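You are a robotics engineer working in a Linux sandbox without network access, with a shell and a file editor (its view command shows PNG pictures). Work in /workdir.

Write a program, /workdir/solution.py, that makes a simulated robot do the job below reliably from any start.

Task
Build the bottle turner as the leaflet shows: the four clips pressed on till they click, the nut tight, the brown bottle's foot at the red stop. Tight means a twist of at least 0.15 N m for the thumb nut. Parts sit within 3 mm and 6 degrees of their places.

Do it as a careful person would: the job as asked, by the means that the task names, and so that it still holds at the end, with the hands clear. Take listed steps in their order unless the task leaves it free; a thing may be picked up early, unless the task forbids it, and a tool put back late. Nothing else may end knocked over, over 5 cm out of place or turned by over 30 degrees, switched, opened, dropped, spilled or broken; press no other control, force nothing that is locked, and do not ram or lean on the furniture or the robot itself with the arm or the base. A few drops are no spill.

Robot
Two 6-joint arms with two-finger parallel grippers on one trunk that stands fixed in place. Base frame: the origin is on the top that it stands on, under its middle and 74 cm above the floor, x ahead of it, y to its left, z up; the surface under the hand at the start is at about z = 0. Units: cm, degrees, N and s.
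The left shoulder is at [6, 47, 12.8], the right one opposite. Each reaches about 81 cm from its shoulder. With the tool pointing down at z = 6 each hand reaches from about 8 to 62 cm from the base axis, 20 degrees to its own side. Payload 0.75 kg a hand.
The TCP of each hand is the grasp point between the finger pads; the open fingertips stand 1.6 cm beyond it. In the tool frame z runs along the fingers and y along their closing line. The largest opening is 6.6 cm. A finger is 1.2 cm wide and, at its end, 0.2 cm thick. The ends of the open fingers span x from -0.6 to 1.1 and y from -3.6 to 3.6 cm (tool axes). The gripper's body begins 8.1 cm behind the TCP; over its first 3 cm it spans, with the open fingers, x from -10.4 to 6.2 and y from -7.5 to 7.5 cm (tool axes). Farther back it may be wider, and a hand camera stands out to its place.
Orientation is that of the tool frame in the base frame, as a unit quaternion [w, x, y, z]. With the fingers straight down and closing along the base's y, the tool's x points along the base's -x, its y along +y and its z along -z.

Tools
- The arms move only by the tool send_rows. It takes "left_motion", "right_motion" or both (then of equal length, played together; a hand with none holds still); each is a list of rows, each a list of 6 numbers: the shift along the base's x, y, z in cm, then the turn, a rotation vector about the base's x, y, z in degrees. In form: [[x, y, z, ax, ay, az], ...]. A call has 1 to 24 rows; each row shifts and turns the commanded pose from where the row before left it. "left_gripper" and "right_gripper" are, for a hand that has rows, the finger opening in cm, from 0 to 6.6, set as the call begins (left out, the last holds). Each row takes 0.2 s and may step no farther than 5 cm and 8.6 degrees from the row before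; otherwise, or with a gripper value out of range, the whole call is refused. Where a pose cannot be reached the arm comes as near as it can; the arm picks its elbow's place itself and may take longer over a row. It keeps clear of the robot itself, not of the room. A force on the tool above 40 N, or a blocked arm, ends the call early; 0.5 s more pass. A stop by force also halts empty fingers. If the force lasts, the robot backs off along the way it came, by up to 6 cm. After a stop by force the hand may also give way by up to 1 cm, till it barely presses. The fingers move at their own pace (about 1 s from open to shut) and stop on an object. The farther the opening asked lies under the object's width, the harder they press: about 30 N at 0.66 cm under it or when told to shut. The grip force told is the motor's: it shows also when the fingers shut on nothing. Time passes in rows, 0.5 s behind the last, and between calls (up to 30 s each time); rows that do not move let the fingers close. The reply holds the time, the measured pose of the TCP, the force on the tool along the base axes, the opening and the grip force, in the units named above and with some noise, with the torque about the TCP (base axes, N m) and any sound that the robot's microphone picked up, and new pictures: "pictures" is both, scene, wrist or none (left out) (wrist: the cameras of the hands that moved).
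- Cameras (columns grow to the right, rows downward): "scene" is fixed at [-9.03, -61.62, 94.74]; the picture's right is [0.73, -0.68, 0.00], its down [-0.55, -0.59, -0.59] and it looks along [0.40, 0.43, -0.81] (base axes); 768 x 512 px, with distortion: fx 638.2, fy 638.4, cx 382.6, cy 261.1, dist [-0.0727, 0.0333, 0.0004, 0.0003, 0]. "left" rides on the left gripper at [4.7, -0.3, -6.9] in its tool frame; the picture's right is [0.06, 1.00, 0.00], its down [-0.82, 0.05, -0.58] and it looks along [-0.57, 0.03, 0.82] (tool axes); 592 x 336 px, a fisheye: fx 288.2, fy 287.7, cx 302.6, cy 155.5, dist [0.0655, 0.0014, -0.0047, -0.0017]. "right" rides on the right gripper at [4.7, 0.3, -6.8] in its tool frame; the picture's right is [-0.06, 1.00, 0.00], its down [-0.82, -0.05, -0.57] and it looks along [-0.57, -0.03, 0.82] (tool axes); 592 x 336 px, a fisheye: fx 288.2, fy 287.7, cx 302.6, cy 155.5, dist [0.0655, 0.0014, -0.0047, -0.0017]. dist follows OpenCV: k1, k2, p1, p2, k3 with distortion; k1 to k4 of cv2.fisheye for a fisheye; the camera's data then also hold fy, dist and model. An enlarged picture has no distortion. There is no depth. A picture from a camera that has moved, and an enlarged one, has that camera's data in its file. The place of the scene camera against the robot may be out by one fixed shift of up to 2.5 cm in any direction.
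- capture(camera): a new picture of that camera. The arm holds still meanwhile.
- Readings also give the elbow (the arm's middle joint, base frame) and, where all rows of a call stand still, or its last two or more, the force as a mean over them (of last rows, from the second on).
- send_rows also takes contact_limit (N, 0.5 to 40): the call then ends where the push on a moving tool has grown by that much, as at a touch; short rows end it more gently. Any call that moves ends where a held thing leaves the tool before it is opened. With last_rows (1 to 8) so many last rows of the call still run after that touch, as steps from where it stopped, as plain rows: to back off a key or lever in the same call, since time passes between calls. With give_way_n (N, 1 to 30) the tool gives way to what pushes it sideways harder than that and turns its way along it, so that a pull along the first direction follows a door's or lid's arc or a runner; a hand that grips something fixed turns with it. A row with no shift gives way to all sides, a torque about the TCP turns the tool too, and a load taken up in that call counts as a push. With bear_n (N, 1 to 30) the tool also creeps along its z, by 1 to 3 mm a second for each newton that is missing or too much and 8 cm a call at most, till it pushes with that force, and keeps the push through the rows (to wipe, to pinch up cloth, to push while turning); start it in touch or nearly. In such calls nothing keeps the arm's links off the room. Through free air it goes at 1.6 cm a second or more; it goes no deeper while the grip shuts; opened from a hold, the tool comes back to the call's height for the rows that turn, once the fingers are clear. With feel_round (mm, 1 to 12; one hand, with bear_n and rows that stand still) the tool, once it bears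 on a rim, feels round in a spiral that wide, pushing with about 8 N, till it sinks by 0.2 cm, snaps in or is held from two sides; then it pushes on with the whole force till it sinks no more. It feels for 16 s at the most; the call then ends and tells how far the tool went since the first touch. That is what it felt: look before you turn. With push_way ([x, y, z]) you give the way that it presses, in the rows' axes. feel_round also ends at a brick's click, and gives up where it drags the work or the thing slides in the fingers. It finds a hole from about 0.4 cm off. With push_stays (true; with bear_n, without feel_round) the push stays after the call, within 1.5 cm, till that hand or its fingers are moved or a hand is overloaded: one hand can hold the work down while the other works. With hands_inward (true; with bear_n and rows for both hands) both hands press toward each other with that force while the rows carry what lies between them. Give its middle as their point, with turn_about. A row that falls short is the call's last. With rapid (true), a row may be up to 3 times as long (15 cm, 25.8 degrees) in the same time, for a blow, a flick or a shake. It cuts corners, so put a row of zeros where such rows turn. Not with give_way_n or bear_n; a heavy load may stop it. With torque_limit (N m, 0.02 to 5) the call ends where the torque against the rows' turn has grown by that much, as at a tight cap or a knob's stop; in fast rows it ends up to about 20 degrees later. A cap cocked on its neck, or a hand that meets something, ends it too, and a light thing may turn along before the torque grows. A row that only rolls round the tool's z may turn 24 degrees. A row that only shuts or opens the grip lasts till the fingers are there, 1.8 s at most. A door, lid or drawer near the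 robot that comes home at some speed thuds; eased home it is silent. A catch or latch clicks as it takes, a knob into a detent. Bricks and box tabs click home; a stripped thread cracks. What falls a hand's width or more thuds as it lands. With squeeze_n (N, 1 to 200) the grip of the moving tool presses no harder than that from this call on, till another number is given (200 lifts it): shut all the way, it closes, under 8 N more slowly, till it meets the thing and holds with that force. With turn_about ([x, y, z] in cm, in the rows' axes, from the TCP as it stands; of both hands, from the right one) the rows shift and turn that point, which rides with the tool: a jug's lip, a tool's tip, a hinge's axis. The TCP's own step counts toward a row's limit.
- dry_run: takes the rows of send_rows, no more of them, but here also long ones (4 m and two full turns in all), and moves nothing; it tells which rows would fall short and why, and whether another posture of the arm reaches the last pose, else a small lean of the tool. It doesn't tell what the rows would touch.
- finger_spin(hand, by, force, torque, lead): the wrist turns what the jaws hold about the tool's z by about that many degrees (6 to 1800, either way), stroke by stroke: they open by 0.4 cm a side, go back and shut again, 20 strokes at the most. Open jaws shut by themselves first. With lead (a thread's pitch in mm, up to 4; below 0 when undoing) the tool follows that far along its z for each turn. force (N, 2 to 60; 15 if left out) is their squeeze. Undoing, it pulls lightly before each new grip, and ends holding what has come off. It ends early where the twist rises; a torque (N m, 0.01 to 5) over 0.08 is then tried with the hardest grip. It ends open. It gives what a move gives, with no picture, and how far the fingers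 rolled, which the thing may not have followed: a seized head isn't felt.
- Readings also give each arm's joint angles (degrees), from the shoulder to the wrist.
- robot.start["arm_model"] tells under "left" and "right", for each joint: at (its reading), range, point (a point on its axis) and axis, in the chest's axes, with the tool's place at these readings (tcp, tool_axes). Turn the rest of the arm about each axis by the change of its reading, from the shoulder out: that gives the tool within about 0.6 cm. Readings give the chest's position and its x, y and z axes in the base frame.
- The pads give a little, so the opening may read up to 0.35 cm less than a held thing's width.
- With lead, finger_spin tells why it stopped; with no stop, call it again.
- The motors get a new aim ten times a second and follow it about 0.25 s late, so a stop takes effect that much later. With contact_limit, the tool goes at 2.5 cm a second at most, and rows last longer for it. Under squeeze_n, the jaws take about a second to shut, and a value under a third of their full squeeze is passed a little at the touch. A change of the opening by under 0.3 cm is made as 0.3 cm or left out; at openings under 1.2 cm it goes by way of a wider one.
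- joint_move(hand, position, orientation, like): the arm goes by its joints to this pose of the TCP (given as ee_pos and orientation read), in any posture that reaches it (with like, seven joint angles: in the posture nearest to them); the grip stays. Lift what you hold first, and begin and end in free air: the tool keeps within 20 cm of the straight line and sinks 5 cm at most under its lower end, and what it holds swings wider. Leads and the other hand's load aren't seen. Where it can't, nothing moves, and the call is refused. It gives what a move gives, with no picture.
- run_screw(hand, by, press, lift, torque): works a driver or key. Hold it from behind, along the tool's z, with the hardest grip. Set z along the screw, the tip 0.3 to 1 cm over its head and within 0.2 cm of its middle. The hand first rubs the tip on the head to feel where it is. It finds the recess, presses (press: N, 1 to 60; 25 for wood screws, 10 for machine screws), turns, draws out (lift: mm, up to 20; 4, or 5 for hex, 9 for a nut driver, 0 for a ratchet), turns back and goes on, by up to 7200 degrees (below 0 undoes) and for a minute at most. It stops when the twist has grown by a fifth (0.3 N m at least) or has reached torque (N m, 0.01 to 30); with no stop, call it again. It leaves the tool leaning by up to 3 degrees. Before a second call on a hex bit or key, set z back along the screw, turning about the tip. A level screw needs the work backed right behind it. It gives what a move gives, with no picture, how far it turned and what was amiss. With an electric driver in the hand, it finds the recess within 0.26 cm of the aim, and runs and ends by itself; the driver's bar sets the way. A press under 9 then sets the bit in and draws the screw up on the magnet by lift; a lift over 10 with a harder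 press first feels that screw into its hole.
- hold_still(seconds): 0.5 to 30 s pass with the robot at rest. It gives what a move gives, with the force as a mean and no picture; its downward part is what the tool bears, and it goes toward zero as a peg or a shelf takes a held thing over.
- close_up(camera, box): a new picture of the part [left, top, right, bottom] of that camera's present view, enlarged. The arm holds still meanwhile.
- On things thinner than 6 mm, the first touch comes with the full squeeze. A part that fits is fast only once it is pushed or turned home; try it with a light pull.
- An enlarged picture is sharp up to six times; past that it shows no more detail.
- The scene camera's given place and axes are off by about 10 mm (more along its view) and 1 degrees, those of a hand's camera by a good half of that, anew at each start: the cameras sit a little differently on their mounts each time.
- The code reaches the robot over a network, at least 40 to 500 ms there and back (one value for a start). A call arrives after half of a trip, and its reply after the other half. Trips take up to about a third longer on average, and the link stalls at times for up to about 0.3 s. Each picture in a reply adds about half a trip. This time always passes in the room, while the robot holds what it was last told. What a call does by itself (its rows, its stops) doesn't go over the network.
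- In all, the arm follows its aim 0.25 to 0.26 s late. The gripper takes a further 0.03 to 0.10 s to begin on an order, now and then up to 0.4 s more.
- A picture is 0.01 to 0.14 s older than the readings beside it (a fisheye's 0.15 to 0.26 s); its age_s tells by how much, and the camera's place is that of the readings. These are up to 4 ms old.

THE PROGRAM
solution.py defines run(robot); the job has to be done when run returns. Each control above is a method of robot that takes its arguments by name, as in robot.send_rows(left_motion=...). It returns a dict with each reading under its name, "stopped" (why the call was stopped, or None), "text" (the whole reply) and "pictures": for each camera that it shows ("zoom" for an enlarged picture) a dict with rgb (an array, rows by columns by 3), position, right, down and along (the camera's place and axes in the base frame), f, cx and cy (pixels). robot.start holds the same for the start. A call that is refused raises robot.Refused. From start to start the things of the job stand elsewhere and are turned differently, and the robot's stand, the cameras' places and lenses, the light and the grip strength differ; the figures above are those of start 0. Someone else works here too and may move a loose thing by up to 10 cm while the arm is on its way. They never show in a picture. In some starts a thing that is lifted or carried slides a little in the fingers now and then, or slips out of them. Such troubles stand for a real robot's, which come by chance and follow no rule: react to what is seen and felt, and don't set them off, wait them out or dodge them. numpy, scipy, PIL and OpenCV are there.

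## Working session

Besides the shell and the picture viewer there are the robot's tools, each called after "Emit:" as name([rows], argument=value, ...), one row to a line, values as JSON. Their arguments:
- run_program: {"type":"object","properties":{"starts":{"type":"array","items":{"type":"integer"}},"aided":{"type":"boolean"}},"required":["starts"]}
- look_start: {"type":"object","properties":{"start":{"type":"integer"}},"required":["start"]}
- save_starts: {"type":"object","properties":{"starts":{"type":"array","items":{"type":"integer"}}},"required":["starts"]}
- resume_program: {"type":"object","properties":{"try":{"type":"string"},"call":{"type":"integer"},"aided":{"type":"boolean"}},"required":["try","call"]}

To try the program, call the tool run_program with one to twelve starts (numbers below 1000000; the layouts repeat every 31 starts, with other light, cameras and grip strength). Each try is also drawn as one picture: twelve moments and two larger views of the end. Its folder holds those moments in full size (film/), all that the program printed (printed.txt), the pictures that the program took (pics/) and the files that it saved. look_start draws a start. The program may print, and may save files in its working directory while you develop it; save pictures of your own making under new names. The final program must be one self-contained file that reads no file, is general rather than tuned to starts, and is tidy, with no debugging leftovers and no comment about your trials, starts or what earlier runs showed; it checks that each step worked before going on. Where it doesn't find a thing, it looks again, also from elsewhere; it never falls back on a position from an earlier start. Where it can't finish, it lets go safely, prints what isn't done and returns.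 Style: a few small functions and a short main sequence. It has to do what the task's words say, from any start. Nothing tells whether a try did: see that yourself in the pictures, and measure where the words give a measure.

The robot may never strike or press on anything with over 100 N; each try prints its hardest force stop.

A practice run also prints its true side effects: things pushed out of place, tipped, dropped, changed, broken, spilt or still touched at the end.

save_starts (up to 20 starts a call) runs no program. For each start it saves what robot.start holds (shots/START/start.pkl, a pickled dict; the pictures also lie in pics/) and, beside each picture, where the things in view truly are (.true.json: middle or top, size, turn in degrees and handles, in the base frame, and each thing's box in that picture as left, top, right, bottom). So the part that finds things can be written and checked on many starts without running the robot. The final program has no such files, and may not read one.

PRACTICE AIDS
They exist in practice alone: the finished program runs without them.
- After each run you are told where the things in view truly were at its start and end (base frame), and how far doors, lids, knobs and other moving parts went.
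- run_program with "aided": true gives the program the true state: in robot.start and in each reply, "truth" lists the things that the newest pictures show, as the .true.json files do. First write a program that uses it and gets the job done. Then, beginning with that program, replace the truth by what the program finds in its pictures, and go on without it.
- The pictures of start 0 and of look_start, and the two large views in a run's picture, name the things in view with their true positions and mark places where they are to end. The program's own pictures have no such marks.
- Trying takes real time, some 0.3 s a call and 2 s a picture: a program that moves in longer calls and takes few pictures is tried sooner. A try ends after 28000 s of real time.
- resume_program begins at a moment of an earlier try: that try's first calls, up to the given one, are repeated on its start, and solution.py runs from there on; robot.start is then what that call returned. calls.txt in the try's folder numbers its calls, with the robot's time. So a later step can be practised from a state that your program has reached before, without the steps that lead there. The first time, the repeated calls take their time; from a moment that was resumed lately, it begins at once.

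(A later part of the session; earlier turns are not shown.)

```bash
cd /workdir && wc -l src/*.py dev/*.py solution.py && ls runs
```

```text
   157 src/a_geometry.py
   194 src/b_vision.py
    78 src/c_parts.py
   109 src/d_arm.py
    28 src/e_find.py
    82 src/f_hand.py
   105 src/g_bench.py
    65 src/h_survey.py
   103 src/i_work.py
    35 dev/aid.py
    39 dev/arm.py
     5 dev/bp.py
    28 dev/col.py
   921 dev/core.py
    26 dev/d1.py
    23 dev/d2.py
    21 dev/d3.py
    26 dev/f1.py
    13 dev/g.py
    22 dev/k1.py
    28 dev/k2.py
    25 dev/k3.py
    35 dev/kin.py
    25 dev/m_base.py
    10 dev/m_bottle.py
    45 dev/m_finger.py
    31 dev/m_finger2.py
    36 dev/m_parts.py
    19 dev/m_parts2.py
    15 dev/o1.py
    27 dev/rec.py
    13 dev/replay.py
    22 dev/shapes.py
    60 dev/tools.py
   134 dev/vis.py
    26 solution.py
  2631 total
002_start1
004_start16
005_start16
005_start30
006_start0
007_start0
008_start0
009_start0
010_start0
011_start0
011_start3
011_start5
012_start1
012_start13
012_start17
012_start2
012_start22
012_start25
012_start28
012_start4
012_start8
012_start9
013_start0
014_start22
014_start5
015_start3
015_start9
016_start1
016_start13
```

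```bash
cd /workdir && cat src/a_*.py src/b_*.py
```

```text
from functools import lru_cache
from itertools import product

import cv2
import numpy as np
from scipy.optimize import least_squares
from scipy.spatial.transform import Rotation

# ---------------------------------------------------------------- geometry (cm, degrees)


def unit(v):
    v = np.asarray(v, float)
    return v / np.maximum(np.linalg.norm(v, axis=-1, keepdims=True), 1e-12)


def frame(shift=(0, 0, 0), turn=(0, 0, 0)):
    pose = np.eye(4)
    pose[:3, :3] = cv2.Rodrigues(np.radians(np.asarray(turn, float)))[0]
    pose[:3, 3] = shift
    return pose


def about_y(angle):
    return frame(turn=(0, angle, 0))


def about_z(angle):
    return frame(turn=(0, 0, angle))


ALONG_X = about_y(90)


def from_axes(axes, origin):
    u, _, v = np.linalg.svd(np.transpose(axes))
    pose = frame(origin)
    pose[:3, :3] = u @ v
    return pose


def inv(pose):
    back = np.eye(4)
    back[:3, :3] = pose[:3, :3].T
    back[:3, 3] = -pose[:3, :3].T @ pose[:3, 3]
    return back


def apply(pose, points):
    return np.asarray(points, float) @ pose[:3, :3].T + pose[:3, 3]


def gap(a, b):
    """The shift and turn, in the outer axes, that take pose a to pose b."""
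    turn = Rotation.from_matrix(b[:3, :3] @ a[:3, :3].T).as_rotvec(degrees=True)
    return np.r_[b[:3, 3] - a[:3, 3], turn]


def moved(pose, shift=(0, 0, 0), turn=(0, 0, 0)):
    """The pose shifted, and turned about its own origin, in the outer axes."""
    new = frame(turn=turn) @ pose
    new[:3, 3] = pose[:3, 3] + shift
    return new


def spread(pose, pivot, shift, turn):
    """Covariance, in the axes of pose, of errors that are given in the frame pivot."""
    link = inv(pose) @ pivot
    carry = np.kron(np.eye(2), link[:3, :3])
    carry[:3, 3:] = np.radians(np.cross(link[:3, 3], link[:3, :3].T).T)
    sigmas = np.r_[np.broadcast_to(shift, 3), np.broadcast_to(turn, 3)]
    return carry @ np.diag(sigmas ** 2) @ carry.T


def rect(width, depth, z, x=0, y=0, radius=0):
    angles = np.linspace(0, np.pi / 2, 5 if radius else 1)
    return np.array([[x + a * (width / 2 - radius) + radius * np.cos(t),
                      y + b * (depth / 2 - radius) + radius * np.sin(t), z]
                     for k, (a, b) in enumerate([(1, 1), (-1, 1), (-1, -1), (1, -1)])
                     for t in angles + k * np.pi / 2])


def box(colour, low, high):
    (x, y, _), (width, depth, _) = np.add(low, high) / 2, np.subtract(high, low)
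    return loft(colour, [rect(width, depth, z, x, y) for z in (low[2], high[2])])


def circle(diameter, z, x=0, y=0):
    t = np.arange(32) * np.pi / 16
    return np.c_[x + diameter / 2 * np.cos(t), y + diameter / 2 * np.sin(t), np.full(32, z)]


def loft(colour, rings, pose=np.eye(4)):
    """A stack of convex rings as (colour, edges, solids); an edge is two ends and two face normals."""
    ring = apply(pose, rings)
    ahead = np.roll(ring, -1, 1)
    side = unit(np.cross(ahead[1:] - ring[:-1], ring[1:] - ahead[:-1]))
    axis = np.tile(unit(np.cross(ring[0], ahead[0]).sum(0)), (1, ring.shape[1], 1))
    faces = np.concatenate([-axis, side, axis])
    around = np.stack([ring, ahead, faces[:-1], faces[1:]], 2)
    along = np.stack([ring[:-1], ring[1:], side, np.roll(side, 1, 1)], 2)
    solids = []
    for k, normals in enumerate(side):
        normals = np.r_[normals, axis[0, :1], -axis[0, :1]]
        solids.append((normals, (normals @ np.r_[ring[k], ring[k + 1]].T).max(1)))
    return colour, np.r_[around.reshape(-1, 4, 3), along.reshape(-1, 4, 3)], solids


def turned(colour, profile, pose=np.eye(4)):
    return loft(colour, [circle(diameter, z) for diameter, z in profile], pose)


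def rim(colour, ring, hole=True):
    """The border of an upward face, with the colour outside it (a hole) or inside it."""
    ahead = np.roll(ring, -1, 0)
    up = np.tile([0.0, 0.0, 1.0], (len(ring), 1))
    away = unit(np.cross(up, ahead - ring)) * (1 if hole else -1)
    return colour, np.stack([ring, ahead, up, away], 1), []


def band(colour, diameter, x, way):
    """The border of a painted band round the x axis; way points off the paint."""
    ring = apply(ALONG_X, circle(diameter, x))
    return colour, np.stack([ring, np.roll(ring, -1, 0), unit(ring * [0, 1, 1]), np.tile([way, 0, 0], (32, 1))], 1), []


class Shape:
    """Convex solids, and points along their edges."""

    def __init__(self, step, *pieces):
        self.solids = [solid for piece in pieces for solid in piece[2]]
        edges = np.concatenate([piece[1] for piece in pieces])
        owner = np.concatenate([np.full(len(piece[1]), k) for k, piece in enumerate(pieces)])
        length = np.linalg.norm(edges[:, 1] - edges[:, 0], axis=1)
        count = np.maximum(np.round(length / step), 1).astype(int)
        part = np.concatenate([(np.arange(n) + 0.5) / n for n in count])
        start, end, one, two = np.repeat(edges, count, 0).transpose(1, 0, 2)
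        owner = np.repeat(owner, count)
        points = start + part[:, None] * (end - start)
        is_rim = np.array([not piece[2] for piece in pieces])[owner]
        keep = is_rim | (self.distance(points + 0.01 * one) > 1e-4) & (self.distance(points + 0.01 * two) > 1e-4)
        self.points, self.way, self.one, self.two = points[keep], unit(end - start)[keep], one[keep], two[keep]
        self.is_rim = is_rim[keep]
        self.length = np.repeat(length / count, count)[keep]
        self.colour = np.array([piece[0] for piece in pieces])[owner[keep]]
        self.low, self.high = points.min(0), points.max(0)

    def distance(self, points):
        return np.min([(points @ normals.T - limits).max(1) for normals, limits in self.solids], 0)

    def hides(self, eye, points, grow):
        hidden = np.zeros(len(points), bool)
        for normals, limits in self.solids:
            rate = (points - eye) @ normals.T
            at = (limits + grow - normals @ eye) / np.where(rate == 0, 1e-12, rate)
            hidden |= np.where(rate < 0, at, 0).max(1, initial=0) < np.where(rate >= 0, at, 1).min(1, initial=1)
        return hidden


# ---------------------------------------------------------------- fitting shapes to pictures


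def ramp(x, low, high):
    return np.clip((x - low) / (high - low), 0, 1)


TABLE = (4, 64), (-62, 62)  # the stretch of x and y that is searched

# How much a pixel looks like each material, from a = log red/green, b = log blue/green, v = log green.
COLOURS = {
    "green": lambda a, b, v: ramp(a, -0.03, -0.22) * ramp(b, 0.15, 0) * ramp(v, 5.45, 5.3),
    "orange": lambda a, b, v: ramp(a, 0.15, 0.45) * ramp(b, -0.25, -0.45),
    "red": lambda a, b, v: ramp(a, 0.5, 0.85) * ramp(b, -0.65, -0.45),
    "brown": lambda a, b, v: ramp(a + 0.25 * b, 0.15, 0.35),
    "glass": lambda a, b, v: 0.8 * ramp(a, 0.05, 0.45) + 0.7 * ramp(v, 5.2, 4.3),
    "blue": lambda a, b, v: ramp(b, 0.1, 0.3),
    "lit blue": lambda a, b, v: 2 * v + ramp(b, 0.1, 0.3),
    "yellow": lambda a, b, v: ramp(b + 0.8 * a, -0.35, -0.7),
    "wood": lambda a, b, v: ramp(b, -0.1, -0.3) * ramp(a, -0.25, -0.15) * ramp(v, 3.8, 4.4),
    "lit wood": lambda a, b, v: 2.5 * v + 1.5 * ramp(b, -0.05, -0.25),
    "black": lambda a, b, v: ramp(v, 5.1, 4.3) * ramp(np.hypot(a - 0.05, b + 0.05), 0.6, 0.2),
    "white": lambda a, b, v: 4 * v,
    "paper": lambda a, b, v: 4 * v + 2 * b,
}


def sample(image, pixels):
    flat = pixels.reshape(len(pixels), -1, 2).astype(np.float32)
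    values = cv2.remap(image, flat, None, cv2.INTER_LINEAR, borderMode=cv2.BORDER_REPLICATE)
    return values.reshape(pixels.shape[:-1] + image.shape[2:])


class Picture:
    """An enlarged (pinhole) picture, its camera's pose and its colour cast."""

    def __init__(self, data, pose, cast):
        self.image = cv2.GaussianBlur(np.asarray(data["rgb"], np.float32), (0, 0), 0.7)
        self.focal, self.centre, self.pose = data["f"], np.array([data["cx"], data["cy"]]), pose
        red, green, blue = cv2.split(np.log(self.image + 6))
        self.tints = red - green - np.float32(cast[0]), blue - green - np.float32(cast[1]), green
        self.maps, self.data = {}, data

    def likeness(self, colour, blur=0):
        if (colour, blur) not in self.maps:
            self.maps[colour, blur] = (cv2.GaussianBlur(self.likeness(colour), (0, 0), blur) if blur
                                       else COLOURS[colour](*self.tints).astype(np.float32))
        return self.maps[colour, blur]

    def project(self, points):
        local = apply(inv(self.pose), points)
        return local[..., :2] / np.maximum(local[..., 2:], 1e-3) * self.focal + self.centre

    def shows(self, points, covers=()):
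        """Which points lie in the picture and behind none of the (shape, pose) covers."""
        pixels = self.project(points)
        seen = (pixels > 4).all(1) & (pixels < np.array(self.image.shape[1::-1]) - 5).all(1)
        for shape, pose in covers:
            eye = apply(inv(pose), self.pose[:3, 3])
            seen[seen] = ~shape.hides(eye, apply(inv(pose), points[seen]), 0.08)
        return seen


class Outline:
    """A shape's visible edges: pixels, outward normals, and how the pixels follow the pose."""

    def __init__(self, picture, shape, pose, covers):
        eye = apply(inv(pose), picture.pose[:3, 3])
        sight = unit(eye - shape.points)
        one, two = (shape.one * sight).sum(1), (shape.two * sight).sum(1)
        crease = (np.minimum(one, two) > 0.1) & ((shape.one * shape.two).sum(1) < 0.9)
        i = np.flatnonzero(np.where(shape.is_rim, one > 0.1, (one * two < 0) | crease) & (shape.colour != ""))
        i = i[picture.shows(apply(pose, shape.points[i]), covers)]
        i = i[~shape.hides(eye, shape.points[i], -0.01)]
        outward = shape.two[i] + shape.one[i] * ~shape.is_rim[i, None]
        backed = shape.hides(eye, 30 * (shape.points[i] + 0.03 * outward - eye) + eye, -0.01)
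        self.colour = np.where(~shape.is_rim[i] & (crease[i] | backed), "any", shape.colour[i])
        self.index, self.points, self.border = i, shape.points[i], self.colour != "any"
        self.pixels = picture.project(apply(pose, self.points))
        self.motion = np.stack([picture.project(apply(pose @ frame(d[:3], d[3:]), self.points)) - self.pixels
                                for d in np.eye(6) * 1e-3], -1) * 1e3
        along = (self.motion[..., :3] * shape.way[i, None]).sum(-1)
        self.normal = unit(along[:, ::-1] * [1, -1])
        self.normal *= np.sign(np.einsum("ni,nij,nj->n", self.normal, self.motion[..., :3], outward))[:, None]
        self.slope = np.einsum("ni,nij->nj", self.normal, self.motion)
        self.length = np.minimum(np.linalg.norm(along, axis=1) * shape.length[i], 12)

    def contrast(self, picture, pixels, width, blur=0):
        """The fall of the material's likeness across the outline, at pixels (points by trials by 2)."""
        fall = np.zeros(pixels.shape[:2])
        for colour in set(self.colour[self.border]):
            k, image = self.colour == colour, picture.likeness(colour, blur)
            step = width * self.normal[k, None]
            fall[k] = sample(image, pixels[k] - step) - sample(image, pixels[k] + step)
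        return np.clip(fall, -1, 1)

    def offsets(self, picture, reach):
        """How far the picture's edges lie from the outline, and how clear they are (over 0.5: of the right colour)."""
        steps = np.arange(-reach - 2, reach + 3)
        line = self.pixels[:, None] + steps[:, None] * self.normal[:, None]
        beside = 1.3 * self.normal[:, None, ::-1] * [1, -1]
        rgb = sum(sample(picture.image, line + k * beside) for k in (-1, 0, 1)) / 3
        steep = np.linalg.norm(rgb[:, 2:] - rgb[:, :-2], axis=2)
        peak = (steep[:, 1:-1] >= steep[:, 2:]) & (steep[:, 1:-1] >= steep[:, :-2])
        clear = peak * ramp(steep[:, 1:-1], 3, 9) * (0.5 + 0.5 * ramp(self.contrast(picture, line[:, 2:-2], 2.5), 0.08, 0.35))
        best = (clear * (1 + steep[:, 1:-1] / 300) * np.exp(-(steps[2:-2] / reach) ** 2)).argmax(1)
        rows = np.arange(len(best))
        before, at, after = (steep[rows, best + k] for k in range(3))
        fine = 0.5 * (before - after) / np.minimum(before - 2 * at + after, -1e-6)
        return steps[best + 2] + fine.clip(-1, 1), clear[rows, best]


def likely_steps(picture, outline, cov):
    """A few pose changes within cov that put the outline on its material's borders."""
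    random = np.random.default_rng(0)
    root = np.linalg.cholesky(cov)
    motion, length = outline.motion @ root, outline.length * outline.border
    loose = np.sqrt((np.square(outline.slope @ root)).sum(1).mean())
    widest = max(2, np.linalg.norm(outline.pixels.std(0)) / 4)
    trials, jitter = np.zeros((1, 6)), 1.3
    while jitter * loose > 1.5 or len(trials) == 1:
        trials = np.r_[trials, trials[random.integers(len(trials), size=700)] + jitter * random.normal(size=(700, 6))]
        width = 2 ** round(np.log2(np.clip(jitter * loose / 3, 2, min(widest, 16))))
        pixels = outline.pixels[:, None] + (motion @ trials.T).transpose(0, 2, 1)
        score = length @ outline.contrast(picture, pixels, width, width / 2) / length.sum()
        trials = trials[np.argsort(0.004 * (trials ** 2).sum(1) - score)[:20]]
        jitter *= 0.55
    return trials[[0, 4, 19]] @ root.T


class Fit:
    """A shape's pose in a picture; share is how much of its border was found, score counts all its edges."""

    def __init__(self, picture, shape, guess, cov, covers, step, reaches):
        self.pose, self.cov = guess @ frame(step[:3], step[3:]), cov
        self.share = self.score = self.seen = 0.0
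        prior = np.linalg.inv(cov)
        for reach in reaches:
            outline = Outline(picture, shape, self.pose, covers)
            if outline.border.sum() < 8:
                return
            offset, clear = outline.offsets(picture, reach)
            drift = gap(np.eye(4), inv(guess) @ self.pose)
            weight = clear ** 2 * outline.length / max(outline.length @ outline.border, 100) * 80
            step = np.zeros(6)
            for scale in np.maximum(reach * np.array([0.7, 0.35, 0.2, 0.1]), 0.6):
                pull = outline.slope.T * weight / (1 + ((offset - outline.slope @ step) / scale) ** 2)
                self.cov = np.linalg.inv(prior + pull @ outline.slope)
                step = self.cov @ (pull @ offset - prior @ drift)
            self.pose = self.pose @ frame(step[:3], step[3:])
        miss = abs(offset - outline.slope @ step)
        self.seen = outline.length @ outline.border
        self.share = (ramp(clear, 0.5, 1) * (miss < 1.5)) @ outline.length / self.seen
        self.score = (np.sqrt(clear) / (1 + miss ** 2)) @ outline.length / self.seen - 0.002 * drift @ prior @ drift


def fit(picture, shape, guess, cov, covers=()):
    """The best fit of the shape near the guessed pose."""
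    outline = Outline(picture, shape, guess, covers)
    starts = [(np.zeros(6), (3, 3, 2))]
    if outline.border.sum() >= 8:
        starts += zip(likely_steps(picture, outline, cov), [(4, 3, 3, 2), (8, 5, 3, 2), (6, 4, 3, 2)])
    return max((Fit(picture, shape, guess, cov, covers, *start) for start in starts), key=lambda found: found.score)


def places(picture, colour, size, height, covers, count):
    """Likely (x, y, heading) of a patch of this colour and size on a level plane, the best first."""
    cell = 0.25 if max(size) < 6 else 0.5
    xs, ys = np.arange(*TABLE[0], cell), np.arange(*TABLE[1], cell)
    plane = np.stack(np.meshgrid(xs, ys, [height], indexing="ij"), -1)[:, :, 0]
    pixels = picture.project(plane)
    image = picture.likeness(colour)
    if colour == "white":
        image = ramp(image - picture.likeness(colour, 5), 0.1, 0.5)
    seen = cv2.resize(picture.shows(plane[::4, ::4].reshape(-1, 3), covers).reshape(-1, len(ys[::4])).astype(np.float32),
                      plane.shape[1::-1])
    plan = sample(image, pixels).clip(0, 1) * seen
    reach = int(np.hypot(*size) / 2 / cell) + 5
    offsets = np.stack(np.meshgrid(*[np.arange(-reach, reach + 1) * cell] * 2, [0], indexing="ij"), -1)[:, :, 0]
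    headings = range(0, 180, 10) if max(size) > 6 else [0]
    scores = []
    for heading in headings:
        out = (abs(apply(about_z(-heading), offsets)[..., :2]) - np.array(size) / 2).max(-1)
        inside = (out <= 0) & ((out > -0.6) | (colour != "white"))
        around = (out > 0.5) & (out < 1.5) | (out < -1) & (colour == "white")
        scores.append(cv2.filter2D(plan, -1, inside / inside.sum() - 0.7 * around / around.sum()))
    score, found = np.max(scores, 0), []
    while len(found) < count and score.max() > 0.2:
        i, j = np.unravel_index(score.argmax(), score.shape)
        found.append((xs[i], ys[j], headings[np.argmax([s[i, j] for s in scores])]))
        score[np.linalg.norm(plane[..., :2] - found[-1][:2], axis=2) < max(2.2, max(size) / 5)] = 0
    return found
```

```bash
cd /workdir && cat src/c_*.py src/d_*.py src/e_*.py
```

```text
# ---------------------------------------------------------------- the hand and the parts


def fingers(width):
    pieces = []
    for way in (1, -1):
        sections = [(-8, -2.7, 2.6, 0.9, 3.0), (-5.5, -2.8, 3.0, 0.7, 2.9), (-3, -1.86, 1.69, 0.45, 2.16),
                    (1.55, -0.21, 0.78, 0, 0.165)]
        rings = [rect(x1 - x0, y1 - y0, z, (x0 + x1) / 2, way * (width + y0 + y1) / 2) for z, x0, x1, y0, y1 in sections]
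        pieces += [loft("", rings[:3]), loft("black", rings[2:])]
    return pieces


class Kind:
    """A kind of thing: its shape and colour, how it lies ready, and how it is gripped.

    symmetry is the turn about z that leaves it as it was; each grip is a point, a heading and a width;
    depth is how far it goes down into its seat; support is what it lies ready on.
    """

    def __init__(self, name, *pieces, step=0.15, colour="", rest=0, symmetry=180, grips=(), depth=1.2, support=()):
        self.name, self.shape, self.colour, self.rests = name, Shape(step, *pieces), colour, [at(rest)]
        self.symmetry, self.grips, self.depth = symmetry, grips, depth
        self.support = support and Kind("support", *support, step=2)


def at(z, turn=(0, 0, 0)):
    return frame((0, 0, z), turn)


BLOCK_HOLES = [(3.4, 0.6), (3.4, -4.6), (-13.4, 0.6), (-13.4, -4.6)]
STAND = [turned("", [(7, -0.5), (7, 2)])]
BASE = Kind("base",
            loft("", [rect(32, 16, z, radius=0.8) for z in (0, 2.4)]),
            loft("", [rect(4.2, 3.8, z, 7.8, 5.5, 0.3) for z in (2.4, 4.6)]),
            rim("lit wood", rect(32, 16, 2.4, radius=0.8), hole=False),
            rim("lit wood", rect(4.2, 3.8, 4.6, 7.8, 5.5, 0.3), hole=False),
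            *(rim("lit wood", ring) for ring in [rect(1.46, 2.26, 2.4, x, y) for x, y in BLOCK_HOLES] + [
                circle(1.48, 2.4, -11, -2), rect(9.12, 5.72, 2.4, 10, -2), rect(2.26, 1.86, 4.6, 7.8, 5.5)]),
            step=0.25, colour="wood", symmetry=360)
PEG = Kind("stop peg", turned("any", [(1.4, 0), (1.4, 5.8)]), turned("red", [(1.8, 5.8), (1.8, 8.25), (1.5, 8.4)]),
           colour="red", rest=0.5, symmetry=20, grips=[((0, 0, 6.7), 0, 1.8)], support=STAND)
BLOCK = Kind("bearing block", loft("green", [rect(1.3, 2.1, 0), rect(1.4, 2.2, 0.05), rect(1.4, 2.2, 3.8)]),
             *(loft("green", [rect(1.4, 0.665, z, 0, way * 0.7675) for z in (3.8, 4.79)] + [rect(1.4, 0.41, 5, 0, way * 0.8)])
               for way in (1, -1)),
             colour="green", grips=[((0, 0, 3), 0, 2.2), ((0, 0, 3), 90, 1.4)])
ROLLER = Kind("roller", turned("black", [(2.65, -7.6), (2.8, -7.52), (2.8, 7.52), (2.65, 7.6)], ALONG_X),
              turned("any", [(0.8, -9.1), (0.8, 9.1)], ALONG_X),
              step=0.3, colour="black", rest=2.3, grips=[((0, 0, -0.45), 0, 2.8)], depth=2.2,
              support=[box("", (-10.5, -5, -2.3), (10.5, 5, -1.6)), box("", (7.8, -5, -1.6), (9.1, 5, 0.5)),
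                       box("", (-9.1, -5, -1.6), (-7.8, 5, 0.5))])
CLIP = Kind("clip", loft("orange", [rect(1.4, 2.9, 1.1), rect(1.4, 2.9, 1.35), rect(1.3, 2.8, 1.4)]),
            box("orange", (-0.7, 1.12, 0), (0.7, 1.45, 1.1)), box("orange", (-0.7, -1.45, 0), (0.7, -1.12, 1.1)),
            colour="orange", grips=[((0, 0, 0.8), 0, 2.9)], depth=1.1)
POST = Kind("hopper post", box("brown", (-1.1, -0.9, 0), (1.1, 0.9, 11.4)),
            loft("any", [rect(1.2, 1.2, 11.4), rect(1.2, 1.2, 12.35), rect(0.9, 0.9, 12.5)]),
            turned("any", [(0.6, 12.5), (0.6, 13.4)]),
            colour="brown", rest=0.5, grips=[((0, 0, 8.5), 0, 1.8), ((0, 0, 8.5), 90, 2.2)], depth=3.4, support=STAND)
PAN = Kind("catch pan", loft("", [rect(9, 5.6, z, radius=0.43) for z in (0, 3)]),
           rim("white", rect(9, 5.6, 3, radius=0.43), hole=False), rim("white", rect(8.44, 5.04, 3, radius=0.2)),
           colour="white", grips=[((0, 0, 2.1), 0, 5.6)])
BOTTLE = Kind("bottle",
              turned("glass", [(4.8, -10), (5.8, -9.4), (5.8, 0.9), (5.5, 1.4), (3.1, 3.7), (2.5, 8.6), (2.6, 10)], ALONG_X),
              band("blue", 5.8, 1.1, -1), band("blue", 4.3, 2.6, 1),
              step=0.3, colour="glass", rest=3.7, symmetry=360, grips=[((-2, 0, -0.5), turn, 5.8) for turn in (0, 180)],
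              depth=3.7, support=[box("", (-11.5, -4, -3.7), (1, 4, -2.8))])
ARM = Kind("hopper arm", loft("blue", [rect(3, 10.7, z, radius=0.6) for z in (0, 1.2)]),
           rim("lit blue", rect(1.3, 1.3, 1.2, 0, 3.85)), rim("lit blue", circle(1.95, 1.2, 0, -3.65)),
           colour="blue", symmetry=360, grips=[((0, 2.5, 0.75), turn, 3) for turn in (90, 270)], depth=2)
NUT = Kind("thumb nut", turned("yellow", [(2.5, 0), (2.5, 1.3)]), turned("yellow", [(1.3, 1.3), (1.1, 1.65), (0.4, 1.85)]),
           colour="yellow", symmetry=20, grips=[((0, 0, 0.75), 0, 2.5)], depth=0.8)
HOPPER = Kind("hopper", turned("", [(1.8, 0), (1.8, 2.6)]), turned("yellow", [(2.8, 2.6), (5, 4.8), (5, 6.4)]),
              colour="yellow", rest=0.5, symmetry=20, grips=[((0, 0, 5.3), 0, 5)], depth=2, support=STAND)
LEAFLET = Kind("leaflet", loft("paper", [rect(0.2, 42.2, z) for z in (0, 30.3)], about_y(30)), step=0.5)
PEDESTAL = Kind("pedestal", turned("", [(20, 0), (20, 2.5), (13, 8), (12, 18)]), step=5)
POLE = Kind("pole", turned("", [(10, 0), (10, 60)]), step=20)


# ---------------------------------------------------------------- the arms


def pointing(place, heading=0, lean=0):
    """A tool pose that points down, then leans its wrist back from the heading, toward its camera."""
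    return frame(place) @ about_z(heading) @ about_y(180 - lean)


def drag(joints):
    """By how many degrees each joint sags under its command, and by how many friction holds it back."""
    _, upper, elbow, twist, bend, _ = np.radians(joints)
    fore = upper + elbow
    weight = 0.92 * np.sin(upper) + 0.6 * np.sin(fore)
    sag = [0, 1.3 * weight, 0.37 * np.sin(fore), -0.5 * np.sin(twist) * np.sin(bend) * np.sin(fore),
           0.6 * (np.cos(twist) * np.cos(bend) * np.sin(fore) + np.sin(bend) * np.cos(fore)), 0]
    return np.array(sag), np.array([0.18, 0.5 + 0.55 * abs(weight), 0.45, 0.2, 0.2, 0.2])


class Arm:
    """One arm's kinematics, and moves that allow for the friction and sag of its joints."""

    def __init__(self, robot, side):
        self.robot, self.side = robot, side
        model = robot.start["arm_model"][side]
        chain = np.array([model["point"][k] for k in (1, 3, 5)] + [model["tcp"]])
        self.shoulder = chain[0] + robot.start["chest position"]
        self.links = np.linalg.norm(np.diff(chain, axis=0), axis=1)
        self.note(robot.start)
        self.limits = np.delete(model["range"], 2, 0).T
        self.limits[:, 1:3] += self.joints[1:3] - np.array(model["at"])[[1, 3]]
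        self.command, self.command_known = moved(self.reading, (0, 0, 1)), False
        self.lag = np.zeros((6, 2))  # what drag() misses: a part that is steady and one that goes with the direction
        self.doubt = np.tile(np.diag([0.15, 0.1]) ** 2, (6, 1, 1))

    def forward(self, joints):
        """The poses of the elbow, the wrist and the tool."""
        waist, shoulder, elbow, twist, bend, roll = joints
        upper, fore, hand = (frame((0, 0, length)) for length in self.links)
        at_elbow = frame(self.shoulder) @ about_z(waist) @ about_y(shoulder) @ upper @ about_y(elbow)
        return at_elbow, at_elbow @ fore, at_elbow @ fore @ about_z(twist) @ about_y(bend) @ about_z(roll) @ hand

    def inverse(self, pose):
        """Joint angles for a tool pose; beyond its reach the arm is left straight."""
        upper, fore, hand = self.links
        wrist = pose[:3, 3] - hand * pose[:3, 2] - self.shoulder
        elbow = np.arccos(np.clip((wrist @ wrist - upper ** 2 - fore ** 2) / (2 * upper * fore), -1, 1))
        shoulder = (np.arctan2(np.hypot(*wrist[:2]), wrist[2])
                    - np.arctan2(fore * np.sin(elbow), upper + fore * np.cos(elbow)))
        waist, shoulder, elbow = np.degrees([np.arctan2(wrist[1], wrist[0]), shoulder, elbow])
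        rest = (about_z(waist) @ about_y(shoulder + elbow)).T @ pose
        return np.r_[waist, shoulder, elbow, np.degrees([np.arctan2(rest[1, 2], rest[0, 2]),
                                                         np.arccos(np.clip(rest[2, 2], -1, 1)),
                                                         np.arctan2(rest[2, 1], -rest[2, 0])])]

    def note(self, reply):
        self.reply = reply
        self.reading = frame(reply[self.side + "_ee_pos"])
        self.reading[:3, :3] = Rotation.from_quat(np.roll(reply[self.side + "_orientation"], -1)).as_matrix()
        self.joints = self.inverse(self.reading)
        self.width = reply[self.side + "_gripper_width"]

    def send(self, rows, width=None, **options):
        if width is not None:
            options[self.side + "_gripper"] = float(width)
        for first in range(0, len(rows), 24):
            motion = [[float(x) for x in row] for row in rows[first:first + 24]]
            self.note(self.robot.send_rows(**{self.side + "_motion": motion}, **options))
            for row in motion:
                self.command = moved(self.command, row[:3], row[3:])
            if self.reply["stopped"]:
                self.command, self.command_known = self.reading, "now the measured" in self.reply["stopped"]
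                return
        if "bear_n" in options:
            self.command, self.command_known = moved(self.reading, (0, 0, -options["bear_n"] / 12)), False

    def pin_command(self):
        """In free air, make the commanded pose a known one again."""
        if not self.command_known:
            pose = self.forward(self.joints - drag(self.joints)[0])[2]
            orientation = np.roll(Rotation.from_matrix(pose[:3, :3]).as_quat(), 1)
            self.note(self.robot.joint_move(hand=self.side, position=pose[:3, 3].tolist(), orientation=orientation.tolist()))
            self.command, self.command_known = pose, True

    def follow(self, path, free=True, **options):
        """Go through joint angles, each commanded ahead by the lag expected for its direction."""
        rows, command, last, way = [], self.command, self.joints, np.zeros(6)
        travel = abs(path[-1] - self.joints).max()
        self.lag[:, 0] *= 0.6 if travel > 20 else 1
        for joints in path:
            way = np.where(abs(joints - last) > 0.04, np.sign(joints - last), way)
            sag, friction = drag(joints)
            aim = joints - sag + self.lag[:, 0] + way * (friction + self.lag[:, 1])
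            step = gap(command, self.forward(aim)[2])
            count = int(max(np.linalg.norm(step[:3]) / 4.9, np.linalg.norm(step[3:]) / 8.5)) + 1
            rows += [step / count] * count
            command, last = moved(command, step[:3], step[3:]), joints
        self.send(rows, **options)
        self.doubt += np.diag([0.08 + 0.003 * min(travel, 30), 0.01]) ** 2
        if free and self.command_known and not self.reply["stopped"]:
            self.learn(way, (last - self.joints).clip(-1, 1))

    def learn(self, way, short):
        for k in np.flatnonzero(way):
            mix = np.array([1, way[k]])
            gain = self.doubt[k] @ mix / (mix @ self.doubt[k] @ mix + 0.1 ** 2)
            self.lag[k] += gain * short[k]
            self.doubt[k] -= np.outer(gain, mix @ self.doubt[k])


# ---------------------------------------------------------------- finding things


def colour_cast(data):
    """The camera's tint on the grey table: the commonest tint that is near grey."""
    red, green, blue = cv2.split(np.log(cv2.GaussianBlur(np.asarray(data["rgb"], np.float32), (0, 0), 2) + 6))
    tints = np.dstack([red - green, blue - green])[:len(green) // 2][green[:len(green) // 2] > 4.3]
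    cast = np.median(tints[tints[:, 0] - tints[:, 1] < np.percentile(tints[:, 0] - tints[:, 1], 60)], 0)
    for _ in range(3):
        cast = np.median(tints[np.linalg.norm(tints - cast, axis=1) < 0.08], 0)
    return cast


def candidates(picture, kind, covers, blur, count):
    """Fits of the kind at the likely places of a picture; blur is the doubt in the camera's pose."""
    for rest in kind.rests:
        points = apply(rest, kind.shape.points[kind.shape.colour != ""])
        low, high = np.percentile(points, [1, 99], axis=0)
        size, middle = (high - low)[:2], (high + low) / 2
        for x, y, heading in places(picture, kind.colour, size, middle[2], covers, count):
            step, doubt = (180, 4) if max(size) > 6 else (45, 14)
            guesses = [frame((x, y, 0)) @ about_z(heading + turn) @ frame(-middle * [1, 1, 0]) @ rest
                       for turn in range(0, kind.symmetry, step)]
            yield max((fit(picture, kind.shape, guess, spread(guess, frame(guess[:3, 3]), (0.5, 0.5, 0.1), (0.1, 0.1, doubt))
                           + spread(guess, picture.pose, 0.2 * blur, blur), covers) for guess in guesses),
                      key=lambda found: found.share)
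```

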